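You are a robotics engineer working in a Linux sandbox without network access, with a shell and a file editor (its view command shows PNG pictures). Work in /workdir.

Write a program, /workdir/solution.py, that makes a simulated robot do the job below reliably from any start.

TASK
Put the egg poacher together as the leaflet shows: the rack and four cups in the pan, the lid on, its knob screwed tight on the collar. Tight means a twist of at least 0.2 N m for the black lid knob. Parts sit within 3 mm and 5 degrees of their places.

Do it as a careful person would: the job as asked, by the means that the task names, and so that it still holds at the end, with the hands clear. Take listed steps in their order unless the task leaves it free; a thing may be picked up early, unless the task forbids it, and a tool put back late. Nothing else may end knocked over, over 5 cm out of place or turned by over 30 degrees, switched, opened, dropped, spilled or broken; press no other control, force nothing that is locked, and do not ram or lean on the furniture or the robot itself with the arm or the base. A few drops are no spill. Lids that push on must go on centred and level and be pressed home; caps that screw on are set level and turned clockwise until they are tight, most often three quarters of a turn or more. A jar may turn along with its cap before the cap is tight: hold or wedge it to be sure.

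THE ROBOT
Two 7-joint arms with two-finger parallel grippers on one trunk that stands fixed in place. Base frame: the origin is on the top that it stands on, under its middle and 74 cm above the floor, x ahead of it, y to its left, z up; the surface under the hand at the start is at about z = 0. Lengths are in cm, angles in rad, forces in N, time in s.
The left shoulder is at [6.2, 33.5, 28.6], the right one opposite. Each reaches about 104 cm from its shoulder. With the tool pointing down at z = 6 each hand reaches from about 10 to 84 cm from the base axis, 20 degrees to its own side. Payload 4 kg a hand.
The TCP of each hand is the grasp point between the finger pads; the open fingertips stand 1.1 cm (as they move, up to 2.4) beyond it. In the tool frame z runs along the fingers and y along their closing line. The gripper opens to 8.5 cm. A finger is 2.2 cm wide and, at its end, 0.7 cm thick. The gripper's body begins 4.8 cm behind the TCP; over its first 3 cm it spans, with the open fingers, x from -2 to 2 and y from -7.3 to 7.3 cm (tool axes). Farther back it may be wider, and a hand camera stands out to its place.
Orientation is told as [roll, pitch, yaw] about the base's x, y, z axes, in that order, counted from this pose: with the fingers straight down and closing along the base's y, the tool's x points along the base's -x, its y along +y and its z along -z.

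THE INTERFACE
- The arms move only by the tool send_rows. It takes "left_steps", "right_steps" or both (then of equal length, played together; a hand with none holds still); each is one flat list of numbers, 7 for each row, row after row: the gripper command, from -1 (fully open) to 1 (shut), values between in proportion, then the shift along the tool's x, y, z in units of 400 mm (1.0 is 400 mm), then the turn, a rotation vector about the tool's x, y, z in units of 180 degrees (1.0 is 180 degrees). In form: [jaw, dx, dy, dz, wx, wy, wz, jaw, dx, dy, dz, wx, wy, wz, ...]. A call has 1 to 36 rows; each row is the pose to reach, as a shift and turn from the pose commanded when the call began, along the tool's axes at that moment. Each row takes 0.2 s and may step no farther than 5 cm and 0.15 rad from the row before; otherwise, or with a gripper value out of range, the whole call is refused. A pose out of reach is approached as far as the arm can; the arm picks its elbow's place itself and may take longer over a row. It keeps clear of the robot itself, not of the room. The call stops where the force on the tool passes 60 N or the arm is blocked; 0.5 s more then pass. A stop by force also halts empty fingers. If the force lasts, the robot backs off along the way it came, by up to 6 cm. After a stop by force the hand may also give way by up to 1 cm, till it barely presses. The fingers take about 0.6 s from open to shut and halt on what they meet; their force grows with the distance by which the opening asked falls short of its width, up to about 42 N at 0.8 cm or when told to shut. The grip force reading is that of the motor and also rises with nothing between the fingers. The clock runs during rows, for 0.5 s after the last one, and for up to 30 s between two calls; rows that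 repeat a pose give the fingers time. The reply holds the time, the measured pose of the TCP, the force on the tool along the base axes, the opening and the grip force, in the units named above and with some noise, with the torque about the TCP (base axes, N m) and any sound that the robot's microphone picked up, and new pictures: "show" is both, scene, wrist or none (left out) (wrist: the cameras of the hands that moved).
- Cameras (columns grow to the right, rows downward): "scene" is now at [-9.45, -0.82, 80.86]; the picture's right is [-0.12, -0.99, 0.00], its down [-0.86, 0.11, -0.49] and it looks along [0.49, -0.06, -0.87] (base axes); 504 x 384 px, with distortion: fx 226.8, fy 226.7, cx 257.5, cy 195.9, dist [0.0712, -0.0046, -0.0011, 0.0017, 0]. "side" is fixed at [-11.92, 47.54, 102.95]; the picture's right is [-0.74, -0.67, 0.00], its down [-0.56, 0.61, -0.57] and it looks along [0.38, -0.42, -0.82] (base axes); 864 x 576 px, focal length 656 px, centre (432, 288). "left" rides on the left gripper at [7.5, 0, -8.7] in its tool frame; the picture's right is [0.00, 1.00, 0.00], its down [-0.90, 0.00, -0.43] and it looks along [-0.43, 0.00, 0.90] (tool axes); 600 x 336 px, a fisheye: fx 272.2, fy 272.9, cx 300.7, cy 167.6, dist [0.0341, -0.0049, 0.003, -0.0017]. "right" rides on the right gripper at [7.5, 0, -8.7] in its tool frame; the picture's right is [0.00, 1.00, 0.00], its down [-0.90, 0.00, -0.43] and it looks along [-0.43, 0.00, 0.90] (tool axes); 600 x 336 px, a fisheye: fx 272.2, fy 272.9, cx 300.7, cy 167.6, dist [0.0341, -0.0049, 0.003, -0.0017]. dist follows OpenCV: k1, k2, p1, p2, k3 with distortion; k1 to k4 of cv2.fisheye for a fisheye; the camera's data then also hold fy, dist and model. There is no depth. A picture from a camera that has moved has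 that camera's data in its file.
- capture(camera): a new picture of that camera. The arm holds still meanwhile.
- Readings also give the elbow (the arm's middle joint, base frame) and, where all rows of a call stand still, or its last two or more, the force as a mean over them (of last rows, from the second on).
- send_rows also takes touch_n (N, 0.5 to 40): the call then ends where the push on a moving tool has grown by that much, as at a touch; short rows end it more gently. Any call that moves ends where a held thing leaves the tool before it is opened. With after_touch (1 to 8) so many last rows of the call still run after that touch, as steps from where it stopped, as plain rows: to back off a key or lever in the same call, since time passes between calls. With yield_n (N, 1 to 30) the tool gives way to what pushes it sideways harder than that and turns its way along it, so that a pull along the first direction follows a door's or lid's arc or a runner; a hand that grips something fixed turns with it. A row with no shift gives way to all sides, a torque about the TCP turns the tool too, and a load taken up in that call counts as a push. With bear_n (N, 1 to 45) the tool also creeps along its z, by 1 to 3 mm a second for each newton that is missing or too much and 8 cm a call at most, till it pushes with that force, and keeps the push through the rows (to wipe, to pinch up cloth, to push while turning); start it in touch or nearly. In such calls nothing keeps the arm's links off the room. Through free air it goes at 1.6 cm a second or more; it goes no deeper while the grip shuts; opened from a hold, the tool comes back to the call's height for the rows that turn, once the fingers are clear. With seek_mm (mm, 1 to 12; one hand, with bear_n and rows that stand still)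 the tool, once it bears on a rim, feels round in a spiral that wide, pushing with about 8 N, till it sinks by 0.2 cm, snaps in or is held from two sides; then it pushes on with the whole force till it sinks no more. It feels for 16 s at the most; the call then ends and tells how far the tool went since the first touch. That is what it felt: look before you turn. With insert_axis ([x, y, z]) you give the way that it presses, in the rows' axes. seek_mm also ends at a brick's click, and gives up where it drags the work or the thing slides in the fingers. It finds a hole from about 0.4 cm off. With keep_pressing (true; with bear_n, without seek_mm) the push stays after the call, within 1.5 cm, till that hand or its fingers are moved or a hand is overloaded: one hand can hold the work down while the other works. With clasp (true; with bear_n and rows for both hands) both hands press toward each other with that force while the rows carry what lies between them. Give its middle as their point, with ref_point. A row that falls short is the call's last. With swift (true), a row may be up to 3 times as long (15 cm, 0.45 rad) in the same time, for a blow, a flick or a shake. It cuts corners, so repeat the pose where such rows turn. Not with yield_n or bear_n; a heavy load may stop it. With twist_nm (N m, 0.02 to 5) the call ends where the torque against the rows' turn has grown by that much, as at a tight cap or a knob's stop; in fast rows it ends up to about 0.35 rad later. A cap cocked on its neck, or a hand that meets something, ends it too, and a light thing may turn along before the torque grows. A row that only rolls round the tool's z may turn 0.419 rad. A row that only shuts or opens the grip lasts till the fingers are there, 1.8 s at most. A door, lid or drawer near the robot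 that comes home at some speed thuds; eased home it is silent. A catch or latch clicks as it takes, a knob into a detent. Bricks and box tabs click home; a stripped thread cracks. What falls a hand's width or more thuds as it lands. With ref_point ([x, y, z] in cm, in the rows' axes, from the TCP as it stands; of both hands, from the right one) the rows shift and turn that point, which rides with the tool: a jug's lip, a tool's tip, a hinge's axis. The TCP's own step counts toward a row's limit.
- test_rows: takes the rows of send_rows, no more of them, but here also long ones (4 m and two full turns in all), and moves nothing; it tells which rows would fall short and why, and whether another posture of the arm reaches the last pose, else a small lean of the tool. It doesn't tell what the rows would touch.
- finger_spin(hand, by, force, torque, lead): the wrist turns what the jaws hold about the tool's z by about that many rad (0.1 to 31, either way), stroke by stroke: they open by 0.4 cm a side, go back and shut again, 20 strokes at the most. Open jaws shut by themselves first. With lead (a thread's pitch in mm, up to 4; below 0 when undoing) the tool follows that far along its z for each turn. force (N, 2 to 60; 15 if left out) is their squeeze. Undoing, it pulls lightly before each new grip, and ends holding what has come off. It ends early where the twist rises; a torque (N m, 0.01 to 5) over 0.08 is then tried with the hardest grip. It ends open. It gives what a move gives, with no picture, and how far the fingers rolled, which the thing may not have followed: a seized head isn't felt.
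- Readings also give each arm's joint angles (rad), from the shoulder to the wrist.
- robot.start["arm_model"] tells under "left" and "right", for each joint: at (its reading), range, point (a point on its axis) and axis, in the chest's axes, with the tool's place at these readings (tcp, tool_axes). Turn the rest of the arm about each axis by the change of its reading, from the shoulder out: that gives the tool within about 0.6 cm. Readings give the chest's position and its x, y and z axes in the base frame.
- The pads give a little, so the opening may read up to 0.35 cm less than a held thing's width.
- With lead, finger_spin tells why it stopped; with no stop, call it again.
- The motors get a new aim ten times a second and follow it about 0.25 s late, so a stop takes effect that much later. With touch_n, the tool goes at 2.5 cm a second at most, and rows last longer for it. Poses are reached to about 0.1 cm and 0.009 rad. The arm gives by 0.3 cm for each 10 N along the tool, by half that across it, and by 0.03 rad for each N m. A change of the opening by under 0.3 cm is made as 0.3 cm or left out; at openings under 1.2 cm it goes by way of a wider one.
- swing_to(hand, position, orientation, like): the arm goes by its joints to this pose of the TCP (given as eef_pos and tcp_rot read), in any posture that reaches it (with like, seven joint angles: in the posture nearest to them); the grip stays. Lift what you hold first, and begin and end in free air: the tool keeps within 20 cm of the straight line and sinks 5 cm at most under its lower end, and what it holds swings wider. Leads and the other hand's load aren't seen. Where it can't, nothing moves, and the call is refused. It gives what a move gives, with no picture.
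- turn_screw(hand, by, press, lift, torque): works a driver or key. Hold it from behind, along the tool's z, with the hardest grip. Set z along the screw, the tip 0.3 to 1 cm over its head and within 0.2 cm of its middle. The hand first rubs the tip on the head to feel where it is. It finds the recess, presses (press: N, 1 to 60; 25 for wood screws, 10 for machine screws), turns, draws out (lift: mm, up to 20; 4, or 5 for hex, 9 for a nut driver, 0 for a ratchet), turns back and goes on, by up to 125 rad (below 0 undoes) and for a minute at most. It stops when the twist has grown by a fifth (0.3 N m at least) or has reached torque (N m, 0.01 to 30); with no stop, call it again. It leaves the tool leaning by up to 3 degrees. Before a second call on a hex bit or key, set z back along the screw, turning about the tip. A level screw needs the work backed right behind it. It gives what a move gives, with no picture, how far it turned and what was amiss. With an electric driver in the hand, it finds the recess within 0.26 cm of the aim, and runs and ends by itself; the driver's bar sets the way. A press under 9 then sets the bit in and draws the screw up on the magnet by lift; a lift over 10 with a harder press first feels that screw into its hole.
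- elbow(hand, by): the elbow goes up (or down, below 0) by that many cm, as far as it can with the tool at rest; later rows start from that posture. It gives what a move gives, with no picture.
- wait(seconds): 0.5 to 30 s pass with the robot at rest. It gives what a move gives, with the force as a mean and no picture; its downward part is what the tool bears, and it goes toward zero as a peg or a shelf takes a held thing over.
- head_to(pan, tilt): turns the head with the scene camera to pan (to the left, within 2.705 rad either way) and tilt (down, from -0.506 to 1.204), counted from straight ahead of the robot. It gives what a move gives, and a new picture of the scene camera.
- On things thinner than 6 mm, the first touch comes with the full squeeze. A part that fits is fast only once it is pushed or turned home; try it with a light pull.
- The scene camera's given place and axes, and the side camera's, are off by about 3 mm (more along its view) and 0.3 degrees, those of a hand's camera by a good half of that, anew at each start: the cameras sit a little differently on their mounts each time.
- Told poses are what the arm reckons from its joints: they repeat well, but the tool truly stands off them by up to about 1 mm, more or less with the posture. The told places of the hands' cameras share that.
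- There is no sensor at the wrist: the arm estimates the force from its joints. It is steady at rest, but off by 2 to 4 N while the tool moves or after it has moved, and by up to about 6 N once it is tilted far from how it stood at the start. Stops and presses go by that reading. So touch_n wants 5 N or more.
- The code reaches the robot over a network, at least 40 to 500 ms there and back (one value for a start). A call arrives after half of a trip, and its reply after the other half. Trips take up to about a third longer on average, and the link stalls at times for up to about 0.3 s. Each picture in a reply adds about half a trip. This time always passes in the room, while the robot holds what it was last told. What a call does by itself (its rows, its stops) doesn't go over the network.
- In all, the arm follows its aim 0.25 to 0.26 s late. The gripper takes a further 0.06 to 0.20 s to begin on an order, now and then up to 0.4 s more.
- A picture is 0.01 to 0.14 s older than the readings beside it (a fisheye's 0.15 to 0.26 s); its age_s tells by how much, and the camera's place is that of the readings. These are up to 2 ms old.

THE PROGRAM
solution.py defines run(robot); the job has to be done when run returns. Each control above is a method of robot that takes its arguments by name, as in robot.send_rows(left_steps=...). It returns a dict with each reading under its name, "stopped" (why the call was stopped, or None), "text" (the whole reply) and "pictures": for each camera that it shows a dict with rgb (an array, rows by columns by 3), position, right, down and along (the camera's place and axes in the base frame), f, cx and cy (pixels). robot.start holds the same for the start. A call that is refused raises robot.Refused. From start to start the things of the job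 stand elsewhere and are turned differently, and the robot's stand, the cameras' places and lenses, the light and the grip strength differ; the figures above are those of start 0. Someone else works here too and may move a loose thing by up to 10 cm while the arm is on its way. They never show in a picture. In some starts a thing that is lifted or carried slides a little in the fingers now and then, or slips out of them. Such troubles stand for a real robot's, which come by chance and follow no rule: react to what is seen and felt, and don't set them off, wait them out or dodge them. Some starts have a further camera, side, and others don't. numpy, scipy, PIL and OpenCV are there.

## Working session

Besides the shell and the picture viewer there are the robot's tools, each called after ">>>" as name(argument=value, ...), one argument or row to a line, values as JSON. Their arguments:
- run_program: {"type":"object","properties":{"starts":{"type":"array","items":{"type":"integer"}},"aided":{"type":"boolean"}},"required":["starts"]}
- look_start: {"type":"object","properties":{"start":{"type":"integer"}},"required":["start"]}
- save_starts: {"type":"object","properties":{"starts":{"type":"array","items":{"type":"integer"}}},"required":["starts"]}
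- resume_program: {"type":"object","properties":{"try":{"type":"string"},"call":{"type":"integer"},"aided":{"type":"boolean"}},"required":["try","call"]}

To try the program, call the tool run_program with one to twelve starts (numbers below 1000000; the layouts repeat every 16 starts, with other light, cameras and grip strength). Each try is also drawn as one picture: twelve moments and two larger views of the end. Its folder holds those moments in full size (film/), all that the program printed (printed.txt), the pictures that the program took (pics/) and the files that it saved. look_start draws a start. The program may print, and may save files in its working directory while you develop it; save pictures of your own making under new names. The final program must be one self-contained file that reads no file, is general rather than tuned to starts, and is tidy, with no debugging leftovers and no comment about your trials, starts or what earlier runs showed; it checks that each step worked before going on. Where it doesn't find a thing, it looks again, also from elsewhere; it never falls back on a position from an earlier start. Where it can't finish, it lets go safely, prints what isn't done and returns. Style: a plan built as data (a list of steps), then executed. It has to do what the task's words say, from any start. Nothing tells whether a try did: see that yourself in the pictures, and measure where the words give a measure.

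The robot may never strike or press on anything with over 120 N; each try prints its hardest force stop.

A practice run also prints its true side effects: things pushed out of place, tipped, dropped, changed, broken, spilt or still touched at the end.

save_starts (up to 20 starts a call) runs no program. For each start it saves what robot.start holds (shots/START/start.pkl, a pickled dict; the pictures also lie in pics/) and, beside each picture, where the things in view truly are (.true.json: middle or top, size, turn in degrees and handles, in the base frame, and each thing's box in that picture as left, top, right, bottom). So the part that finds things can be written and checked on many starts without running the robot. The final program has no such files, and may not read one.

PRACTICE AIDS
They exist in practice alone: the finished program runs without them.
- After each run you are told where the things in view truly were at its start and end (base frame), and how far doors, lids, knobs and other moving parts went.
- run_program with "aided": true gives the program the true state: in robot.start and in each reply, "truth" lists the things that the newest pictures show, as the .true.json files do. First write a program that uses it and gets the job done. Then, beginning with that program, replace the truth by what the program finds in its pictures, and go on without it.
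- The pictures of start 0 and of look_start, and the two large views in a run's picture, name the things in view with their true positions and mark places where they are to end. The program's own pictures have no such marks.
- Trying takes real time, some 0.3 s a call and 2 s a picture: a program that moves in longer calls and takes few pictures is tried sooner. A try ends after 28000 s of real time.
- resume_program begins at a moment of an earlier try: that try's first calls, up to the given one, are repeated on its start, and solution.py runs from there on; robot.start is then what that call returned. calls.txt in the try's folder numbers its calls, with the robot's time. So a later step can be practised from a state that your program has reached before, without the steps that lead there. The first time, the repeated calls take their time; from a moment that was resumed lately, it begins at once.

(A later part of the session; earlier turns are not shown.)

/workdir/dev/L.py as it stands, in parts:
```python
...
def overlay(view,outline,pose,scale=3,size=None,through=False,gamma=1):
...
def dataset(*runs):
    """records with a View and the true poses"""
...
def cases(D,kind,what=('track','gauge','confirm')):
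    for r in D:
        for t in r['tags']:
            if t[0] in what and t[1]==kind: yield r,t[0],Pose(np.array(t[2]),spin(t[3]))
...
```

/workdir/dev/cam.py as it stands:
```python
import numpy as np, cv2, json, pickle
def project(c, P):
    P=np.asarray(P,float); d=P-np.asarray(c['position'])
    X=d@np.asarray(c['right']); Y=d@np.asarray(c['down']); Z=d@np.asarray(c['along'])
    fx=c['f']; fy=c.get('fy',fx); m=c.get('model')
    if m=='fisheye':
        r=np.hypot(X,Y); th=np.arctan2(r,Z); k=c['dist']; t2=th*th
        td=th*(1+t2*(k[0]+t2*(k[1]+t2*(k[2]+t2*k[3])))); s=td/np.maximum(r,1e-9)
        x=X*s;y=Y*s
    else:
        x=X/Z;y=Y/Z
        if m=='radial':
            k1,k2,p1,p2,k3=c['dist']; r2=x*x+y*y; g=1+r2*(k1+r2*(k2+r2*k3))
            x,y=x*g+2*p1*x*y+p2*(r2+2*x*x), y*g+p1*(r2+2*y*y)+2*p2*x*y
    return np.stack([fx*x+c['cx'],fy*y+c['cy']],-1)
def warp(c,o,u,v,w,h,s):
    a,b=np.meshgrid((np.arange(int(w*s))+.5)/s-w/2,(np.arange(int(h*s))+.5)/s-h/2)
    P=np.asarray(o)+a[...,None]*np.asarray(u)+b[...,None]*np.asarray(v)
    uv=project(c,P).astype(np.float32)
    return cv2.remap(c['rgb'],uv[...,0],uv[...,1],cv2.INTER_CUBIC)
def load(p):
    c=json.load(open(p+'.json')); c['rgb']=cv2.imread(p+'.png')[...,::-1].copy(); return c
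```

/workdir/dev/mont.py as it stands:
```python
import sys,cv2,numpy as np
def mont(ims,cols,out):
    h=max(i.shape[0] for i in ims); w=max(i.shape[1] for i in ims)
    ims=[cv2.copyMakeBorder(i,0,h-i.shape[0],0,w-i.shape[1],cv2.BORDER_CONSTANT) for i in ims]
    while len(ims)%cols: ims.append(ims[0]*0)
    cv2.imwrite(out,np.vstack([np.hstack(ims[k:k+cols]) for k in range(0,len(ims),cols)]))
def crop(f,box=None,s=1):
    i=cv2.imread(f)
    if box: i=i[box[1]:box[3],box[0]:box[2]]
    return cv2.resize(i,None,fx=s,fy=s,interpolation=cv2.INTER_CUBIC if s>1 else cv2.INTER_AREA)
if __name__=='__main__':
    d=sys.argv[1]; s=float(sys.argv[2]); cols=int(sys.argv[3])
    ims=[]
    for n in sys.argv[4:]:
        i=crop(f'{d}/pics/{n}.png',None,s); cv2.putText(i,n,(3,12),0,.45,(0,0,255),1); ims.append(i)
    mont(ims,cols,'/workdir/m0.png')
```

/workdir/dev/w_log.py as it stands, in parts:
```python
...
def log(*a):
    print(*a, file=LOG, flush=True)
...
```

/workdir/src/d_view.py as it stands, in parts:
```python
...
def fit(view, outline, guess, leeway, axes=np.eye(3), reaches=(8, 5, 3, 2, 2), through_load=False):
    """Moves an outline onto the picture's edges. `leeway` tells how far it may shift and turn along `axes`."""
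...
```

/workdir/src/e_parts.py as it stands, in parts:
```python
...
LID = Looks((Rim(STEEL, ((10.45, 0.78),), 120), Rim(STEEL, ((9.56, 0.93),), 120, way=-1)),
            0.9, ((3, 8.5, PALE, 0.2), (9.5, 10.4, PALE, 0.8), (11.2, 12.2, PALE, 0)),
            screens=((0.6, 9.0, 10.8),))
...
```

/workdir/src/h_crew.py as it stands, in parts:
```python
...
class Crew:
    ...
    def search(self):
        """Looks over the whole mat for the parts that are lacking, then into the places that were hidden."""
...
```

View /workdir/runs/014_start3/film.png

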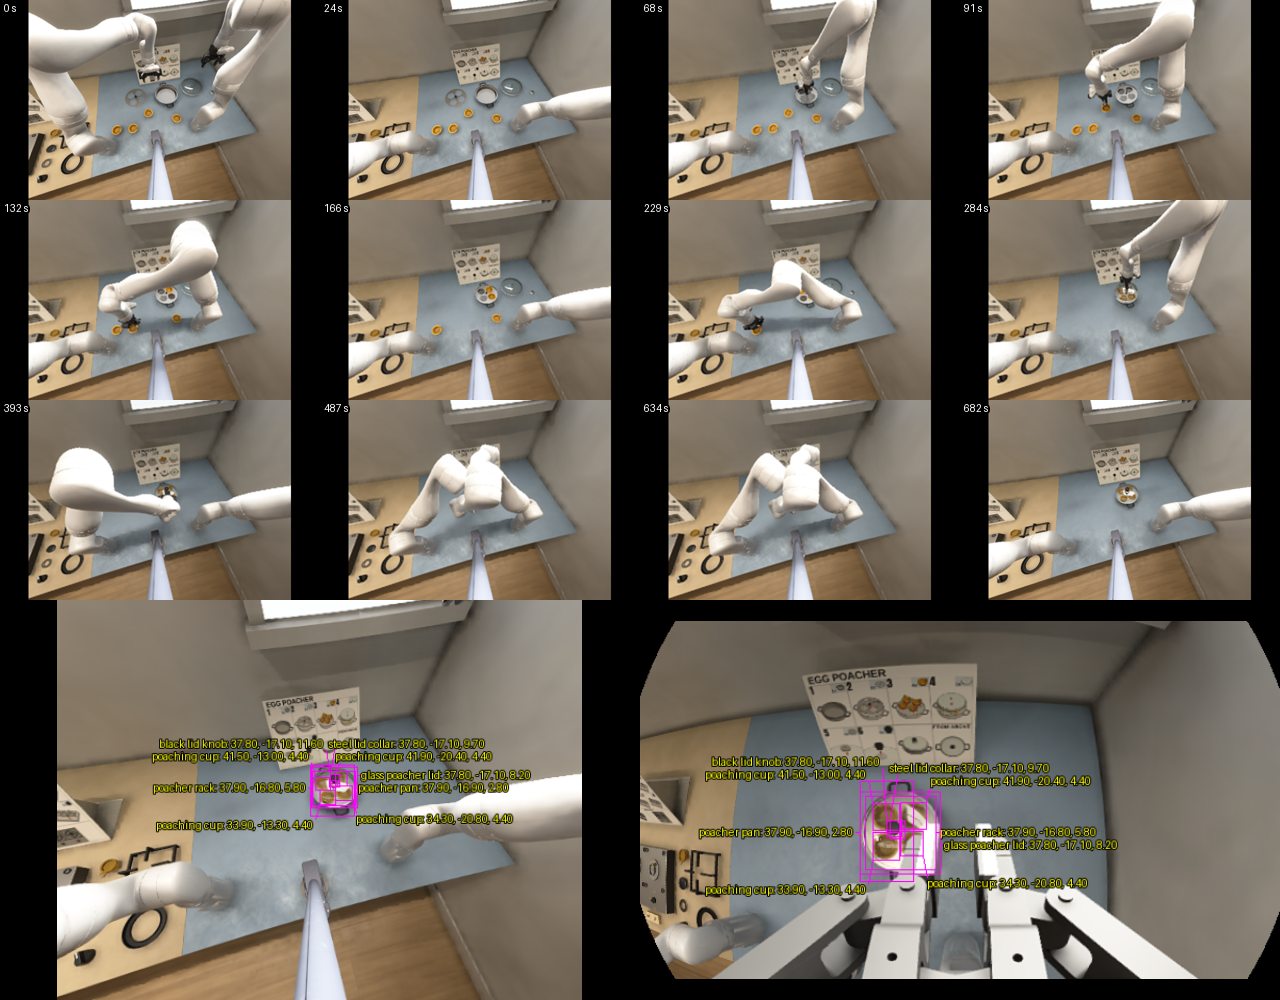

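```bash
cd /workdir/runs && cat > ../dev/tq.sh <<'EOF'
#!/bin/sh
# compact view of the screwing phase
awk '/===== screw/{f=1} f' $1/log.txt | python3 -c "
import sys,re
out=[]
for l in sys.stdin:
    if 'SETBACK' in l or 'track' in l or '=====' in l: out.append('\n'+l.strip()[:110]+'\n'); continue
    m=re.search(r'rest Mz (\S+)',l)
    if m: out.append(m.group(1)); continue
    m=re.search(r'send_ (\w) (\d+) (\{.*?\})? *\[.*?\] \[.*?, .*?, (.*?)\] w (\S+) (\S+)',l)
    if m and 'twist' in l: out.append('| R%s(%.2f%s g%s)'%(m.group(2),float(m.group(4)),' STOP'+''.join(re.findall(r'row (\d+)',l)) if 'stopped' in l else '',m.group(6)))
    elif m and float(m.group(6))>10 and m.group(2)!='1': out.append('r(%.2f)'%float(m.group(4)))
    elif m and m.group(2)=='1' and float(m.group(6))<5: out.append('open')
    elif m and m.group(2)=='1': out.append('shut(%.2f)'%float(m.group(4)))
print(' '.join(out))"
EOF
chmod +x ../dev/tq.sh; for s in 3 4 12; do echo "--- $s"; ../dev/tq.sh 014_start$s; done
```

```text
--- 3

===== screw the knob tight 376.9
 open 0.55 
!!!!! SETBACK the right arm did not arrive (stopped (left hand): the held thing left the tool; the commanded p
 open open -0.15 
!!!!! SETBACK the lid is not where it was
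 
track lid true [ 38.1  -16.7    4.95] belief-true [-0.25  0.17 -0.05] yaw 0.0 tilt 0.0 / 0 moved [0. 0. 0.] fi
 open open -0.1 
track lid true [ 38.1  -16.7    4.95] belief-true [-0.05  0.03 -0.05] yaw 0.0 tilt 0.0 / 0 moved [ 0.2  -0.14 
 open -0.23 open -0.14 
track lid true [ 38.1  -16.7    4.85] belief-true [-0.06  0.01  0.05] yaw 0.0 tilt 0.0 / 0 moved [-0.01 -0.01 
 shut(-3.01) -0.09 | R23(-0.13 g27.5) 0.04 open 0.0 shut(-3.01) -0.15 | R23(-0.12 g28.3) -0.19 open -0.12 shut(-3.01) -0.08 | R23(-0.13 g28.0) -0.08 open -0.02 shut(-3.01) -0.03 | R23(-0.12 g28.2) -0.06 open -0.04 shut(-3.01) -0.01 | R23(-0.13 g27.5) -0.12 open -0.05 shut(-3.01) -0.08 | R23(-0.12 g27.7) -0.12 open -0.08 shut(-3.01) -0.09 | R23(-0.14 g27.0) 0.03 open -0.07 shut(-3.01) -0.02 | R23(1.52 STOP13 g27.8) r(1.49) 0.19 r(1.46) 0.54 -0.01 open -0.05 shut(-3.01) -0.04 | R23(-3.03 STOP2 g28.1) r(-3.06) 0.32 r(-3.10) 0.37 r(-3.14) 0.44 r(3.11) 0.4 r(3.07) 0.4 r(3.03) 0.41 0.31 open -0.06 open shut(-3.01) -0.02 | R23(-3.02 STOP2 g27.4) r(-3.04) 0.29 r(-3.09) 0.25 r(-3.13) 0.18 r(3.12) 0.31 r(3.08) 0.35 r(3.04) 0.4 0.27 open -0.03 open shut(-3.01) 0.11 | R23(-3.04 STOP2 g27.6) r(-3.06) 0.48 r(-3.10) 0.38 r(-3.14) 0.44 r(3.10) 0.45 r(3.07) 0.47 r(3.03) 0.53 0.37 open 0.05 open shut(-3.01) -0.07 | R23(-3.03 STOP2 g27.0) r(-3.06) 0.19 r(-3.09) 0.51 0.38 open -0.01 
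!!!!! SETBACK the knob did not get tight
 
===== let go and take the hands away 670.1

--- 4

===== screw the knob tight 401.4
 open -0.06 open 0.13 
track lid true [35.3   9.4   4.85] belief-true [-0.12 -0.01  0.05] yaw 0.0 tilt 0.0 / 0 moved [-0.11  0.1  -0.
 shut(-0.13) -0.01 | R23(2.75 g37.2) -0.01 open -0.03 shut(-0.13) 0.11 | R23(2.75 g37.8) -0.13 open -0.15 shut(-0.13) 0.15 | R23(2.75 g36.9) -0.24 open -0.13 shut(-0.14) -0.1 | R23(2.74 g36.7) -0.01 open -0.11 shut(-0.13) 0.08 | R23(2.75 g37.9) 0.06 open 0.03 shut(-0.12) -0.12 | R23(2.76 g37.8) -0.04 open -0.05 shut(-0.13) -0.11 | R23(2.75 g37.7) 0.0 open 0.02 shut(-0.13) 0.02 | R23(-1.67 STOP11 g37.6) r(-1.70) 0.22 r(-1.73) 0.32 r(-1.77) 0.38 r(-1.81) 0.47 r(-1.85) 0.56 r(-1.89) 0.44 0.43 open -0.05 
===== let go and take the hands away 554.1
 open
--- 12

===== screw the knob tight 636.8
 open -0.03 open 0.0 
track lid true [35.6   9.4   4.85] belief-true [0.03 0.01 0.05] yaw 0.0 tilt 0.0 / 0 moved [ 0.1  -0.09  0.  ]
 shut(-2.22) -0.07 | R23(0.66 g41.3) 0.01 open 0.03 shut(-2.22) -0.04 | R23(0.67 g42.8) -0.07 open -0.04 shut(-2.22) -0.09 | R23(0.66 g42.6) -0.05 open 0.04 shut(-2.22) -0.13 | R23(0.67 g42.6) -0.01 open -0.05 shut(-2.22) 0.02 | R23(0.66 g41.5) -0.1 open -0.04 shut(-2.23) 0.0 | R23(0.65 g41.4) -0.07 open -0.04 shut(-2.22) -0.07 | R23(0.67 g42.4) -0.01 open -0.09 shut(-2.22) -0.12 | R23(2.59 STOP11 g43.1) r(2.56) 0.17 r(2.52) 0.17 r(2.48) 0.12 r(2.45) 0.33 r(2.41) -0.06 r(2.37) 0.07 0.21 open 0.0 shut(-2.22) -0.02 | R23(-2.27 STOP2 g42.5) r(-2.29) 0.42 r(-2.33) 0.25 r(-2.38) 0.29 r(-2.41) 0.13 r(-2.44) 0.43 r(-2.48) 0.5 0.61 open -0.04 
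===== let go and take the hands away 845.4
 open
```

```bash
cd /workdir/runs && for s in 1 2 5; do echo "--- $s"; ../dev/tq.sh 014_start$s; done
```

```text
--- 1

===== screw the knob tight 487.0
 open -0.13 open -0.04 
track lid true [ 35.4  -20.7    4.85] belief-true [-0.01 -0.07  0.05] yaw 0.0 tilt 0.0 / 0 moved [ 0.07 -0.25 
 shut(-1.19) 0.12 | R23(1.70 g33.8) 0.04 open 0.07 shut(-1.18) 0.0 | R23(1.70 g33.8) 0.06 open 0.05 shut(-1.18) 0.05 | R23(1.70 g33.9) 0.04 open -0.01 shut(-1.18) 0.09 | R23(1.70 g33.9) 0.13 open 0.07 shut(-1.19) -0.04 | R23(1.69 g34.1) 0.07 open 0.08 shut(-1.18) 0.07 | R23(1.70 g33.4) 0.0 open 0.04 shut(-1.19) -0.26 | R23(2.26 STOP20 g33.4) r(2.23) 0.1 r(2.19) 0.04 r(2.14) -0.03 r(2.10) -0.05 r(2.06) 0.07 r(2.02) 0.04 0.04 open 0.01 shut(-1.18) 0.02 | R23(-3.00 STOP13 g33.5) r(-3.03) 0.3 r(-3.06) 0.28 r(-3.10) 0.35 r(-3.14) 0.49 r(3.11) 0.46 r(3.07) 0.49 0.35 open 0.03 shut(-1.19) 0.02 | R23(-1.19 STOP2 g33.4) r(-1.21) 0.56 r(-1.25) 0.62 0.69 open 0.0 
!!!!! SETBACK the left hand fell short (out of reach)
 open open open 0.0 
track lid true [ 35.5  -21.     4.95] belief-true [-0.12 -0.04 -0.05] yaw 0.0 tilt 0.0 / 0 moved [-0.01 -0.27 
 open -0.03 open -0.08 
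track lid true [ 35.6  -21.     4.85] belief-true [-0.07 -0.    0.05] yaw 0.0 tilt 0.0 / 0 moved [0.15 0.04 0.
 shut(-1.18) 0.02 | R23(-1.24 STOP2 g32.8) r(-1.26) 0.55 r(-1.30) 0.35 r(-1.35) 0.49 r(-1.38) 0.55 r(-1.43) 0.52 r(-1.46) 0.48 0.43 open 0.06 open shut(-1.18) 0.09 | R23(-1.20 STOP2 g33.3) r(-1.22) 0.3 r(-1.25) 0.37 r(-1.29) 0.54 r(-1.33) 0.5 r(-1.37) 0.53 r(-1.41) 0.56 0.48 open 0.06 
!!!!! SETBACK the left hand fell short (out of reach)
 open open open -0.08 
track lid true [ 35.6  -21.6    4.95] belief-true [-0.07 -0.03 -0.05] yaw 0.0 tilt 0.0 / 0 moved [ 0.   -0.63 
 open -0.05 open -0.06 
track lid true [ 35.6  -21.6    4.85] belief-true [-0.02 -0.06  0.05] yaw 0.0 tilt 0.0 / 0 moved [ 0.05 -0.03 
 shut(-1.44) 0.08 | R23(-1.46 STOP2 g34.0) r(-1.47) 0.49 r(-1.52) 0.46 r(-1.56) 0.73 0.54 open 0.02 
!!!!! SETBACK the left hand fell short (out of reach)
 
===== let go and take the hands away 885.2
 open
--- 2

===== screw the knob tight 479.7
 open -0.16 open 0.21 
track lid true [40.1  -9.7   4.85] belief-true [-0.1  -0.17  0.05] yaw 0.0 tilt 0.0 / 0 moved [ 0.07 -0.24  0.
 shut(-1.97) 0.12 | R23(0.92 g43.6) 0.3 open 0.24 shut(-1.97) 0.07 | R23(0.92 g43.9) 0.1 open -0.03 shut(-1.96) 0.02 | R23(0.92 g44.4) 0.08 open 0.14 shut(-1.96) 0.04 | R23(0.92 g44.0) 0.2 open 0.09 shut(-1.96) 0.13 | R23(0.92 g43.6) 0.0 open 0.03 shut(-1.97) 0.16 | R23(0.91 g43.7) 0.08 open 0.09 shut(-1.96) 0.04 | R23(0.92 g43.9) 0.15 open 0.21 shut(-1.97) 0.23 | R23(2.62 STOP13 g43.7) r(2.59) 0.43 r(2.56) 0.44 r(2.52) 0.41 r(2.48) 0.49 r(2.44) 0.9 0.17 open 0.02 shut(-1.97) -0.14 | R23(-1.97 STOP2 g43.6) r(-2.00) 0.18 r(-2.03) 0.52 0.35 open 0.0 open shut(-1.97) -0.08 | R23(-1.99 STOP2 g43.2) r(-2.01) 0.46 r(-2.05) 0.62 0.63 open 0.19 
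!!!!! SETBACK the right hand fell short (out of reach)
 open open open -0.08 
track lid true [ 39.7  -10.2    4.95] belief-true [-0.07  0.19 -0.05] yaw 0.0 tilt 0.0 / 0 moved [-0.37 -0.15 
 open 0.38 open -0.04 
track lid true [ 39.7  -10.2    4.85] belief-true [0.09 0.16 0.05] yaw 0.0 tilt 0.0 / 0 moved [ 0.16 -0.02  0.
 shut(-0.92) 0.02 | R23(-0.93 STOP2 g43.4) r(-0.95) 0.33 r(-0.99) 0.18 r(-1.03) 0.59 0.21 open -0.07 open shut(-0.93) -0.14 | R23(-0.93 STOP2 g42.9) r(-0.95) 0.75 0.69 open -0.02 
!!!!! SETBACK the left hand fell short (out of reach)
 open open open 0.16 
track lid true [ 39.9  -10.3    4.95] belief-true [-0.08 -0.15 -0.05] yaw 0.0 tilt 0.0 / 0 moved [ 0.03 -0.42 
 open 0.04 open 0.03 
track lid true [ 39.9  -10.3    4.85] belief-true [-0.11 -0.16  0.05] yaw 0.0 tilt 0.0 / 0 moved [-0.03 -0.01 
 shut(-2.75) 0.21 | R23(-2.91 STOP3 g43.6) r(-2.94) 0.28 r(-2.97) 0.66 r(-3.00) 0.85 0.74 open 0.23 
===== let go and take the hands away 840.6
 open
--- 5

===== screw the knob tight 464.0
 open -0.01 open 0.2 
track lid true [38.9   9.6   4.85] belief-true [ 0.07 -0.04  0.05] yaw 0.0 tilt 0.0 / 0 moved [ 0.09 -0.18  0.
 shut(-2.22) 0.21 | R23(0.66 g36.1) 0.1 open -0.01 shut(-2.22) -0.1 | R23(0.66 g36.0) -0.05 open -0.09 shut(-2.22) 0.18 | R23(0.65 g36.1) 0.07 open -0.04 shut(-2.23) 0.07 | R23(0.65 g35.7) 0.07 open 0.2 shut(-2.23) 0.05 | R23(0.65 g35.7) 0.19 open 0.09 shut(-2.22) 0.07 | R23(0.66 g35.5) 0.18 open -0.05 shut(-2.23) 0.05 | R23(0.65 g35.0) 0.11 open -0.03 shut(-2.22) 0.13 | R23(2.32 STOP13 g36.0) r(2.29) 0.22 r(2.26) 0.23 r(2.22) 0.2 r(2.18) 0.35 r(2.14) 0.42 r(2.10) 0.51 0.15 open 0.17 shut(-2.22) 0.06 | R23(-2.24 STOP2 g35.0) r(-2.26) 0.18 r(-2.30) 0.62 0.3 open 0.06 open shut(-2.23) -0.27 | R23(-2.28 STOP2 g35.5) r(-2.30) 0.45 0.47 open -0.02 
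!!!!! SETBACK the right hand fell short (out of reach)
 open open open 0.01 
track lid true [39.    9.4   4.95] belief-true [ 0.1   0.13 -0.05] yaw 0.0 tilt 0.0 / 0 moved [ 0.12 -0.03 -0.
 open -0.13 open -0.08 
track lid true [39.1   9.4   4.85] belief-true [-0.05  0.09  0.05] yaw 0.0 tilt 0.0 / 0 moved [-0.05 -0.03  0.
 shut(-0.39) -0.35 | R23(-0.48 STOP3 g35.3) r(-0.51) 0.37 0.5 open 0.04 
!!!!! SETBACK the left hand fell short (out of reach)
 open open open 0.02 
track lid true [39.2   9.4   4.95] belief-true [ 0.08  0.01 -0.05] yaw 0.0 tilt 0.0 / 0 moved [ 0.23 -0.08 -0.
 open -0.07 open 0.17 
track lid true [39.2   9.5   4.85] belief-true [ 0.11 -0.06  0.05] yaw 0.0 tilt 0.0 / 0 moved [0.03 0.03 0.  ]
 shut(-1.96) 0.02 | R23(-2.06 STOP3 g35.8) r(-2.09) -0.04 r(-2.12) 0.73 0.62 open 0.06 
!!!!! SETBACK the right hand fell short (out of reach)
 
===== let go and take the hands away 763.7
 open
```

```bash
cd /workdir/runs && cat > ../dev/cmp.py <<'EOF'
import sys,re,glob
import numpy as np
rows={}
for d in sys.argv[1:]:
    for l in open(d+'/log.txt'):
        m=re.match(r'\s+(track|gauge|confirm) (\w+) true \[(.*?)\] belief-true \[(.*?)\] yaw (\S+) tilt (\S+) / (\S+) moved \[(.*?)\] fits (.*)',l)
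        if not m: continue
        t=np.array(m[3].split(),float); e=np.array(m[4].split(),float); f=re.findall(r'\((\S+) (\S+) (\S+)\)',m[9])
        key=(m[1],m[2]+('*' if m[1]=='track' and t[2]>1 else ''))
        sup=float(f[-1][1]) if f else -1
        rows.setdefault(key,[]).append((np.hypot(*e[:2]),abs(e[2]),abs(float(m[5])),sup,float(m[7])))
        if np.hypot(*e[:2])>.25 or abs(e[2])>.2 or abs(float(m[5]))>5 or float(m[7])>2 or float(m[6])>2: print(d[-7:],l.strip()[:170])
for k,v in sorted(rows.items()):
    v=np.array(v); print(k,len(v),'xy %.2f/%.2f z %.2f/%.2f yaw %.1f/%.1f'%tuple(x for i in range(3) for x in(np.median(v[:,i]),v[:,i].max())),'support',np.percentile(v[:,3],[0,10,50]).round(2))
EOF
python3 ../dev/cmp.py 014_start*; for s in 1 3; do echo "--- $s"; grep -B9 -A7 "came to rest" 014_start$s/log.txt | cut -c1-190; done
```

```text
_start1 track cup true [32.1  1.2  0. ] belief-true [-0.09 -0.04  0.  ] yaw -7.5 tilt 0.0 / 0 moved [-1.16  0.8   0.  ] fits (1.00 0.93 0.02)
_start1 track cup true [32.1  1.2  0. ] belief-true [0.04 0.   0.  ] yaw -7.5 tilt 0.0 / 0 moved [0.13 0.04 0.  ] fits (0.87 0.98 0.02)
_start1 gauge cup true [ 39.1 -16.9   7.8] belief-true [0.09 0.02 0.25] yaw -0.2 tilt 0.2 / 1 moved [ 0.14  0.01 -0.01] fits (0.72 0.91 0.02)
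_start1 gauge cup true [ 31.5 -16.9   7.4] belief-true [-0.06  0.2   0.32] yaw 0.1 tilt 2.5 / 1 moved [-0.21  0.15 -0.43] fits (0.69 0.88 0.12)
_start1 gauge cup true [ 31.6 -17.    7.8] belief-true [0.01 0.08 0.23] yaw -0.1 tilt 0.3 / 2 moved [-0.01  0.01 -0.  ] fits (0.70 0.88 0.02)
start12 track cup true [28.  42.8  0. ] belief-true [-0.01  0.08  0.  ] yaw 9.4 tilt 0.0 / 0 moved [-0.39  0.08  0.  ] fits (1.00 0.91 0.02)
start12 track cup true [28.  42.8  0. ] belief-true [-0.    0.03  0.  ] yaw 9.4 tilt 0.0 / 0 moved [ 0.01 -0.05  0.  ] fits (0.92 0.93 0.02)
_start2 track cup true [27.2 31.2  0. ] belief-true [-0.06  0.04  0.  ] yaw -6.1 tilt 0.0 / 0 moved [-0.07 -0.1   0.  ] fits (1.00 0.95 0.03)
_start2 track cup true [27.2 31.2  0. ] belief-true [-0.08  0.08  0.  ] yaw -6.1 tilt 0.0 / 0 moved [-0.02  0.04  0.  ] fits (0.87 0.96 0.02)
_start2 gauge cup true [ 43.8 -13.3   7.8] belief-true [0.16 0.14 0.27] yaw -0.1 tilt 0.4 / 0 moved [ 0.08 -0.01  0.  ] fits (0.72 0.93 0.02)
_start2 track cup true [ 26.7 -31.1   0. ] belief-true [0.12 0.17 0.  ] yaw 5.8 tilt 0.0 / 0 moved [-0.    0.11  0.  ] fits (1.00 0.92 0.02)
_start2 track cup true [ 26.7 -31.1   0. ] belief-true [-0.09 -0.07  0.  ] yaw 5.8 tilt 0.0 / 0 moved [-0.21 -0.24  0.  ] fits (0.87 0.98 0.02)
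_start2 track cup true [15.8 -2.   0. ] belief-true [-0.03  0.1   0.  ] yaw 5.3 tilt 0.0 / 0 moved [ 0.48 -0.1   0.  ] fits (1.00 1.00 0.02)
_start2 track cup true [15.8 -2.   0. ] belief-true [-0.07  0.08  0.  ] yaw 5.3 tilt 0.0 / 0 moved [-0.04 -0.02  0.  ] fits (0.87 0.96 0.02)
_start2 gauge knob true [40.  -9.7 12.2] belief-true [-0.15  0.13  0.24] yaw 0.0 tilt 1.3 / 1 moved [-0.05  0.18  0.21] fits (0.67 0.92 0.05)
_start2 gauge knob true [40.1 -9.8 12.1] belief-true [-0.13  0.12  0.25] yaw 0.0 tilt 0.1 / 2 moved [ 0.01  0.03 -0.01] fits (0.67 0.90 0.02)
_start2 gauge knob true [40.1 -9.8 12.1] belief-true [-0.15  0.05  0.16] yaw 0.0 tilt 0.1 / 3 moved [ 0.   -0.07  0.01] fits (0.67 0.90 0.02)
_start3 track cup true [24.3  2.3  0. ] belief-true [-0.1   0.09  0.  ] yaw -6.8 tilt 0.0 / 0 moved [ 0.3  -0.23  0.  ] fits (1.00 0.93 0.02)
_start3 track cup true [24.3  2.3  0. ] belief-true [-0.1   0.14  0.  ] yaw -6.8 tilt 0.0 / 0 moved [0.   0.05 0.  ] fits (0.87 0.94 0.01)
_start3 track cup true [ 14.5 -19.2   0. ] belief-true [0.08 0.08 0.  ] yaw 8.1 tilt 0.0 / 0 moved [ 0.37 -0.21  0.  ] fits (1.00 1.00 0.02)
_start3 track cup true [ 14.5 -19.2   0. ] belief-true [0.08 0.07 0.  ] yaw 8.1 tilt 0.0 / 0 moved [ 0. -0.  0.] fits (0.92 0.95 0.02)
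_start3 gauge lid true [ 37.9  -16.6    7.85] belief-true [-0.09 -0.1   0.27] yaw 0.0 tilt 0.3 / 0 moved [0. 0. 0.] fits (0.72 0.26 0.02)
_start3 gauge knob true [ 37.9 -16.6  12.6] belief-true [-0.14  0.04  0.02] yaw 0.0 tilt 1.4 / 7 moved [-0.09  0.05  0.29] fits (0.61 0.82 0.15)
_start3 track lid true [ 38.1  -16.7    4.95] belief-true [-0.25  0.17 -0.05] yaw 0.0 tilt 0.0 / 0 moved [0. 0. 0.] fits (1.00 0.53 0.03) (1.00 0.53 0.03)
_start4 track cup true [15.9 57.4  0. ] belief-true [ 0.02 -0.02  0.  ] yaw 9.8 tilt 0.0 / 0 moved [0.02 0.12 0.  ] fits (1.00 0.97 0.02)
_start4 track cup true [15.9 57.4  0. ] belief-true [0.03 0.01 0.  ] yaw 9.8 tilt 0.0 / 0 moved [0.01 0.04 0.  ] fits (0.92 0.93 0.02)
_start4 track cup true [17.4 -1.5  0. ] belief-true [ 0.04 -0.01  0.  ] yaw 5.6 tilt 0.0 / 0 moved [0.09 0.52 0.  ] fits (1.00 1.00 0.02)
_start4 track cup true [17.4 -1.5  0. ] belief-true [0.02 0.03 0.  ] yaw 5.6 tilt 0.0 / 0 moved [-0.01  0.04  0.  ] fits (0.87 0.96 0.02)
_start5 track cup true [26.4 60.7  0. ] belief-true [0.02 0.02 0.  ] yaw -14.7 tilt 0.0 / 0 moved [-0.1  -0.17  0.  ] fits (1.00 1.00 0.02)
_start5 track cup true [26.4 60.7  0. ] belief-true [-0.02 -0.02  0.  ] yaw -14.7 tilt 0.0 / 0 moved [-0.03 -0.04  0.  ] fits (0.85 0.92 0.02)
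_start5 track cup true [17.8 35.8  0. ] belief-true [0.   0.11 0.  ] yaw -5.9 tilt 0.0 / 0 moved [0.12 0.12 0.  ] fits (1.00 1.00 0.02)
_start5 track cup true [17.8 35.8  0. ] belief-true [0.04 0.14 0.  ] yaw -5.9 tilt 0.0 / 0 moved [0.04 0.03 0.  ] fits (1.00 0.93 0.01)
_start5 gauge cup true [17.9 35.9  2. ] belief-true [-0.11  0.2  -0.19] yaw -5.9 tilt 1.9 / 0 moved [-0.06  0.13 -0.22] fits (0.77 0.91 0.06)
_start5 gauge knob true [ 35.4 -34.4   2. ] belief-true [0.12 0.25 0.04] yaw 0.0 tilt 0.0 / 0 moved [-0.06  0.1   0.  ] fits (0.62 0.97 0.03)
_start5 gauge knob true [38.9  9.2 12.3] belief-true [0.05 0.27 0.01] yaw 0.0 tilt 0.1 / 0 moved [-0.01 -0.   -0.  ] fits (0.58 0.97 0.03)
('confirm', 'collar') 6 xy 0.11/0.25 z 0.05/0.05 yaw 0.0/0.0 support [0.89 0.9  0.92]
('confirm', 'cup') 24 xy 0.14/0.25 z 0.00/0.00 yaw 0.2/0.9 support [0.92 0.95 0.97]
('confirm', 'knob') 6 xy 0.12/0.17 z 0.00/0.00 yaw 0.0/0.0 support [0.85 0.88 0.97]
('confirm', 'lid') 6 xy 0.13/0.16 z 0.05/0.05 yaw 0.0/0.0 support [0.55 0.57 0.69]
('confirm', 'rack') 6 xy 0.09/0.16 z 0.00/0.00 yaw 0.2/0.3 support [0.79 0.81 0.88]
('gauge', 'collar') 12 xy 0.10/0.16 z 0.04/0.13 yaw 0.0/0.0 support [0.84 0.86 0.94]
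('gauge', 'cup') 57 xy 0.11/0.23 z 0.04/0.32 yaw 0.2/5.9 support [0.44 0.78 0.98]
('gauge', 'knob') 21 xy 0.11/0.28 z 0.04/0.25 yaw 0.0/0.0 support [0.46 0.89 0.95]
('gauge', 'lid') 12 xy 0.10/0.20 z 0.05/0.27 yaw 0.0/0.0 support [0.26 0.41 0.74]
('gauge', 'rack') 12 xy 0.08/0.15 z 0.03/0.07 yaw 0.1/0.4 support [0.82 0.82 0.91]
('track', 'collar') 12 xy 0.10/0.17 z 0.05/0.05 yaw 0.0/0.0 support [1. 1. 1.]
('track', 'cup') 64 xy 0.10/0.21 z 0.00/0.00 yaw 3.1/14.7 support [0.72 0.92 0.95]
('track', 'knob') 18 xy 0.09/0.18 z 0.00/0.00 yaw 0.0/0.0 support [0.83 0.83 0.96]
('track', 'lid') 12 xy 0.12/0.21 z 0.05/0.05 yaw 0.0/0.0 support [0.92 0.92 0.94]
('track', 'lid*') 41 xy 0.11/0.30 z 0.05/0.05 yaw 0.0/0.0 support [0.41 0.49 0.66]
('track', 'pan') 47 xy 0.12/0.23 z 0.00/0.00 yaw 0.2/1.1 support [0.65 0.81 0.93]
('track', 'rack') 14 xy 0.08/0.18 z 0.00/0.00 yaw 0.2/0.5 support [1. 1. 1.]
--- 1
165 274.9 send_ r 3  [17.75, 22.89, 8.16] [-0.004, -0.004, 1.604] w 0.43 30.4 F [0.1, 1.4, -1.3] Mz -0.03  
    gauge cup true [14.6 22.7  2.1] belief-true [ 0.03 -0.13 -0.01] yaw 0.1 tilt 0.0 / 0 moved [-0.01 -0.15 -0.  ] fits (0.70 0.98 0.02)
168 278.0 send_ r 3  [17.77, 22.87, 16.55] [-0.004, -0.004, 1.602] w 0.43 30.8 F [0.5, 0.9, -1.5] Mz 0.13  
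169 287.0 swing r 0.0  [29.32, -14.74, 17.23] [-0.003, -0.005, -2.375] w 0.43 30.6 F [1.1, 0.7, -0.2] Mz -0.1  
170 288.2 send_ r 2  [29.33, -14.72, 14.18] [-0.003, -0.005, -2.375] w 0.43 30.4 F [0.9, 1.0, 1.9] Mz 0.13  
    gauge cup true [ 31.5 -16.9   7.4] belief-true [-0.06  0.2   0.32] yaw 0.1 tilt 2.5 / 1 moved [-0.21  0.15 -0.43] fits (0.69 0.88 0.12)
    track pan true [ 35.4 -20.6   0. ] belief-true [-0.04  0.01  0.  ] yaw -0.1 tilt 0.0 / 0 moved [-0.01  0.04  0.  ] fits (0.84 0.88 0.02)
173 290.9 send_ r 1  [29.33, -14.67, 14.14] [0.04, -0.005, -2.36] w 0.43 31.3 F [2.9, 1.1, 1.9] Mz 0.14  
175 297.7 send_ r 26 {'touch_n': 6.0} [29.34, -14.64, 8.82] [0.038, -0.005, -2.362] w 0.43 30.6 F [1.4, 0.2, 1.5] Mz 0.07 stopped in row 23 (right hand): the force on the tool changed by as 
!!!!! SETBACK the cup came to rest +0.4 cm off its seat's height
176 298.9 send_ l 1  [30.31, 32.84, 67.35] [0.001, 0.637, -3.141] w 2.28 0.1 F [-1.1, 0.9, 1.1] Mz -0.18  
177 300.3 send_ r 3  [29.28, -14.67, 17.65] [0.038, -0.003, -2.36] w 0.43 30.5 F [1.0, 0.7, -0.6] Mz 0.02  
178 301.3 swing r 0.01  [29.3, -14.66, 17.61] [0.038, -0.005, -2.361] w 0.43 30.9 F [1.1, 0.7, -0.6] Mz 0.02  
179 302.5 send_ r 2  [29.26, -14.74, 14.37] [0.047, -0.005, -2.361] w 0.43 30.4 F [1.9, 1.5, 0.5] Mz 0.1  
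    gauge cup true [ 31.6 -17.    7.8] belief-true [0.01 0.08 0.23] yaw -0.1 tilt 0.3 / 2 moved [-0.01  0.01 -0.  ] fits (0.70 0.88 0.02)
    track pan true [ 35.4 -20.6   0. ] belief-true [-0.05  0.01  0.  ] yaw -0.1 tilt 0.0 / 0 moved [-0.01 -0.    0.  ] fits (0.84 0.88 0.02)
182 305.2 send_ r 1  [29.31, -14.61, 14.41] [0.037, -0.009, -2.362] w 0.43 30.4 F [2.3, 1.3, 0.3] Mz 0.05  
--- 3
60 88.5 send_ r 3  [27.26, 2.2, 8.05] [-0.009, 0.0, -1.655] w 0.46 25.1 F [1.2, -1.1, 0.8] Mz -0.08  
    gauge cup true [24.1  2.7  2.1] belief-true [-0.02  0.12 -0.08] yaw 0.2 tilt 0.0 / 1 moved [-0.08  0.34  0.  ] fits (0.72 0.95 0.02)
63 91.3 send_ r 3  [27.3, 2.16, 16.6] [-0.007, 0.0, -1.655] w 0.46 24.4 F [1.4, 0.2, 0.8] Mz -0.09  
64 94.1 swing r 0.01  [43.96, -22.71, 17.21] [-0.003, -0.003, -2.318] w 0.46 25.0 F [0.8, -0.6, 1.3] Mz -0.06  
65 95.1 send_ r 2  [43.89, -22.71, 14.1] [-0.014, 0.007, -2.318] w 0.46 24.6 F [1.2, -0.9, 2.4] Mz -0.09  
    gauge cup true [ 41.7 -20.3   8.1] belief-true [0.02 0.06 0.02] yaw 0.2 tilt 0.5 / 1 moved [-0.06 -0.02 -0.  ] fits (0.69 0.98 0.02)
    track pan true [ 38.  -16.7   0. ] belief-true [0.   0.04 0.  ] yaw 0.2 tilt 0.0 / 0 moved [0.06 0.   0.  ] fits (0.82 0.87 0.02)
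68 97.5 send_ r 1  [44.15, -22.64, 14.08] [-0.009, 0.0, -2.316] w 0.46 24.7 F [0.5, -0.5, 1.9] Mz -0.04  
70 104.3 send_ r 27 {'touch_n': 6.0} [44.03, -22.73, 8.67] [-0.011, 0.004, -2.316] w 0.46 24.9 F [1.1, -0.9, 1.5] Mz -0.13 stopped in row 25 (right hand): the force on the tool changed by as
!!!!! SETBACK the cup came to rest +0.6 cm off its seat's height
71 105.5 send_ r 3  [44.01, -22.68, 17.27] [-0.009, -0.002, -2.316] w 0.46 24.7 F [0.5, -0.2, -1.2] Mz -0.1  
72 106.7 send_ r 2  [44.09, -22.65, 14.03] [-0.01, -0.003, -2.318] w 0.46 24.7 F [0.8, -0.1, 1.1] Mz -0.01  
    gauge cup true [ 41.9 -20.3   7.5] belief-true [0.08 0.08 0.18] yaw 0.1 tilt 0.2 / 1 moved [ 0.09  0.03 -0.36] fits (0.74 0.91 0.11)
    track pan true [ 38.  -16.7   0. ] belief-true [0.01 0.07 0.  ] yaw 0.1 tilt 0.0 / 0 moved [0.01 0.03 0.  ] fits (0.82 0.87 0.02)
75 109.0 send_ r 1  [43.93, -22.75, 14.0] [-0.014, 0.005, -2.318] w 0.46 24.7 F [1.0, -0.2, 1.2] Mz 0.02  
77 115.8 send_ r 26 {'touch_n': 6.0} [44.05, -22.65, 8.7] [-0.002, 0.002, -2.318] w 0.46 24.8 F [0.5, 0.4, 1.6] Mz -0.01 stopped in row 25 (right hand): the force on the tool changed by as m
78 117.3 send_ r 1  [44.05, -22.65, 8.69] [-0.002, 0.002, -2.316] w 1.29 0.2 F [0.9, 0.7, 0.8] Mz -0.03  
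```

```bash
cd /workdir/dev && cat > t21.py <<'EOF'
from L import *
runs=[f'014_start{s}' for s in (1,2,3,4,5,12)]
D=dataset(*runs); pickle.dump(D,open('/tmp/D14.pkl','wb')) if 0 else None
out=[]
for r,what,p in cases(D,'lid'):
    if p.at[2]<1: continue
    through=what=='gauge'
    f=fit(r['view'],LID.outline,p,[.3,.3,0,0,0,0],reaches=(8,4,3,2,2),through_load=through)
    parts=[fit(r['view'],(o,),f.pose,[.001]*3+[0]*3,reaches=(2,),through_load=through).support for o in LID.outline]
    out.append((f.support,r,what,f.pose,parts))
out.sort(key=lambda o:o[0])
for o in out[:14]: print(o[1]['run'],o[1]['n'],o[2],round(o[0],2),np.round(o[4],2))
print(np.percentile([o[4] for o in out if o[2]!='gauge'],[0,10,50],axis=0))
ims=[overlay(o[1]['view'],LID.outline,o[3],size=520,through=o[2]=='gauge') for o in [out[i] for i in (0,1,2,4,6,8)]]
cv2.imwrite('../m0.png',np.vstack([np.hstack(ims[:3]),np.hstack(ims[3:])]))
EOF
python3 t21.py; grep -B6 -A12 "slipped" ../runs/014_start1/log.txt | cut -c1-190
```

```text
014_start3 191 gauge 0.43 [0.84 0.08]
014_start4 228 gauge 0.46 [0.65 0.31]
014_start12 249 gauge 0.47 [0.68 0.24]
014_start12 330 track 0.47 [0.77 0.18]
014_start3 277 track 0.5 [0.83 0.17]
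014_start2 251 track 0.52 [0.78 0.27]
014_start2 257 track 0.53 [0.82 0.27]
014_start12 310 track 0.55 [0.82 0.33]
014_start2 245 track 0.55 [0.88 0.27]
014_start12 315 track 0.56 [0.92 0.22]
014_start12 305 track 0.57 [0.88 0.28]
014_start1 419 track 0.57 [0.86 0.29]
014_start2 188 gauge 0.58 [0.78 0.4 ]
014_start12 257 confirm 0.58 [0.9  0.25]
[[0.66 0.17]
 [0.74 0.26]
 [0.88 0.54]]
58 93.6 send_ r 5 {'touch_n': 8.0} [24.19, 6.66, 6.13] [-0.003, 0.002, 3.03] w 2.16 0.0 F [2.1, 0.3, 0.6] Mz 0.16  
59 95.0 send_ r 1  [24.19, 6.66, 6.16] [-0.005, 0.002, 3.032] w 0.43 31.0 F [2.0, 0.3, 0.9] Mz 0.17  
60 96.3 send_ r 3  [24.22, 6.7, 8.16] [-0.005, 0.002, 3.03] w 0.43 30.5 F [1.4, 0.5, -1.2] Mz -0.09  
    gauge cup true [24.4  9.8  2. ] belief-true [ 0.01 -0.03 -0.  ] yaw -0.6 tilt 0.0 / 1 moved [-0.18 -0.09 -0.  ] fits (0.67 1.00 0.02)
63 99.6 send_ r 3  [24.21, 6.71, 16.7] [-0.005, 0.002, 3.03] w 0.43 30.6 F [0.2, -0.1, -0.5] Mz 0.0  
64 102.9 swing r 1.26  [33.91, -2.67, 16.96] [-0.007, -0.004, -2.962] w 0.0 27.0 F [1.4, 0.6, -0.2] Mz 0.02 stopped (right hand): the held thing left the tool; the commanded pose is now the 
!!!!! SETBACK the cup slipped out of the fingers
65 104.1 send_ r 1  [33.89, -2.64, 16.93] [-0.005, -0.003, -2.962] w 1.01 0.1 F [2.0, 0.2, -0.4] Mz 0.04  
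66 111.5 swing r 0.04  [33.17, -16.74, 29.69] [-0.002, -0.003, -1.051] w 1.01 0.0 F [1.2, 1.9, -2.3] Mz 0.07  
    track pan true [ 35.4 -20.6   0. ] belief-true [-0.13  0.02  0.  ] yaw -0.2 tilt 0.0 / 0 moved [-0.14  0.07  0.  ] fits (0.89 0.51 0.05) (0.82 0.99 0.02)
    discover_on_top [] lacking []
69 115.7 swing r 0.05  [31.78, 1.25, 20.58] [0.0, -0.002, -0.524] w 1.01 0.0 F [1.4, 0.0, -1.3] Mz 0.0  
    track cup true [32.1  1.2  0. ] belief-true [-0.09 -0.04  0.  ] yaw -7.5 tilt 0.0 / 0 moved [-1.16  0.8   0.  ] fits (1.00 0.93 0.02)
72 125.5 swing r 0.02  [32.78, -1.91, 16.52] [0.0, -0.004, -2.906] w 1.01 0.1 F [-1.0, 2.0, 0.2] Mz -0.08  
73 126.7 send_ r 1  [32.78, -1.91, 16.66] [-0.002, -0.004, -2.906] w 2.21 0.0 F [-1.2, 1.8, -0.6] Mz -0.05  
74 128.2 send_ r 3  [32.74, -1.91, 9.49] [0.0, 0.005, -2.906] w 2.21 0.0 F [1.4, 1.5, -0.1] Mz 0.06  
    track cup true [32.1  1.2  0. ] belief-true [0.04 0.   0.  ] yaw -7.5 tilt 0.0 / 0 moved [0.13 0.04 0.  ] fits (0.87 0.98 0.02)
77 131.0 send_ r 1  [32.86, -1.88, 8.49] [0.0, -0.005, -2.904] w 2.21 0.1 F [2.0, 0.8, 1.0] Mz -0.01  
78 132.8 send_ r 5 {'touch_n': 8.0} [32.9, -1.86, 6.12] [0.005, 0.002, -2.906] w 2.21 0.0 F [0.1, 1.0, 1.4] Mz 0.03  
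```

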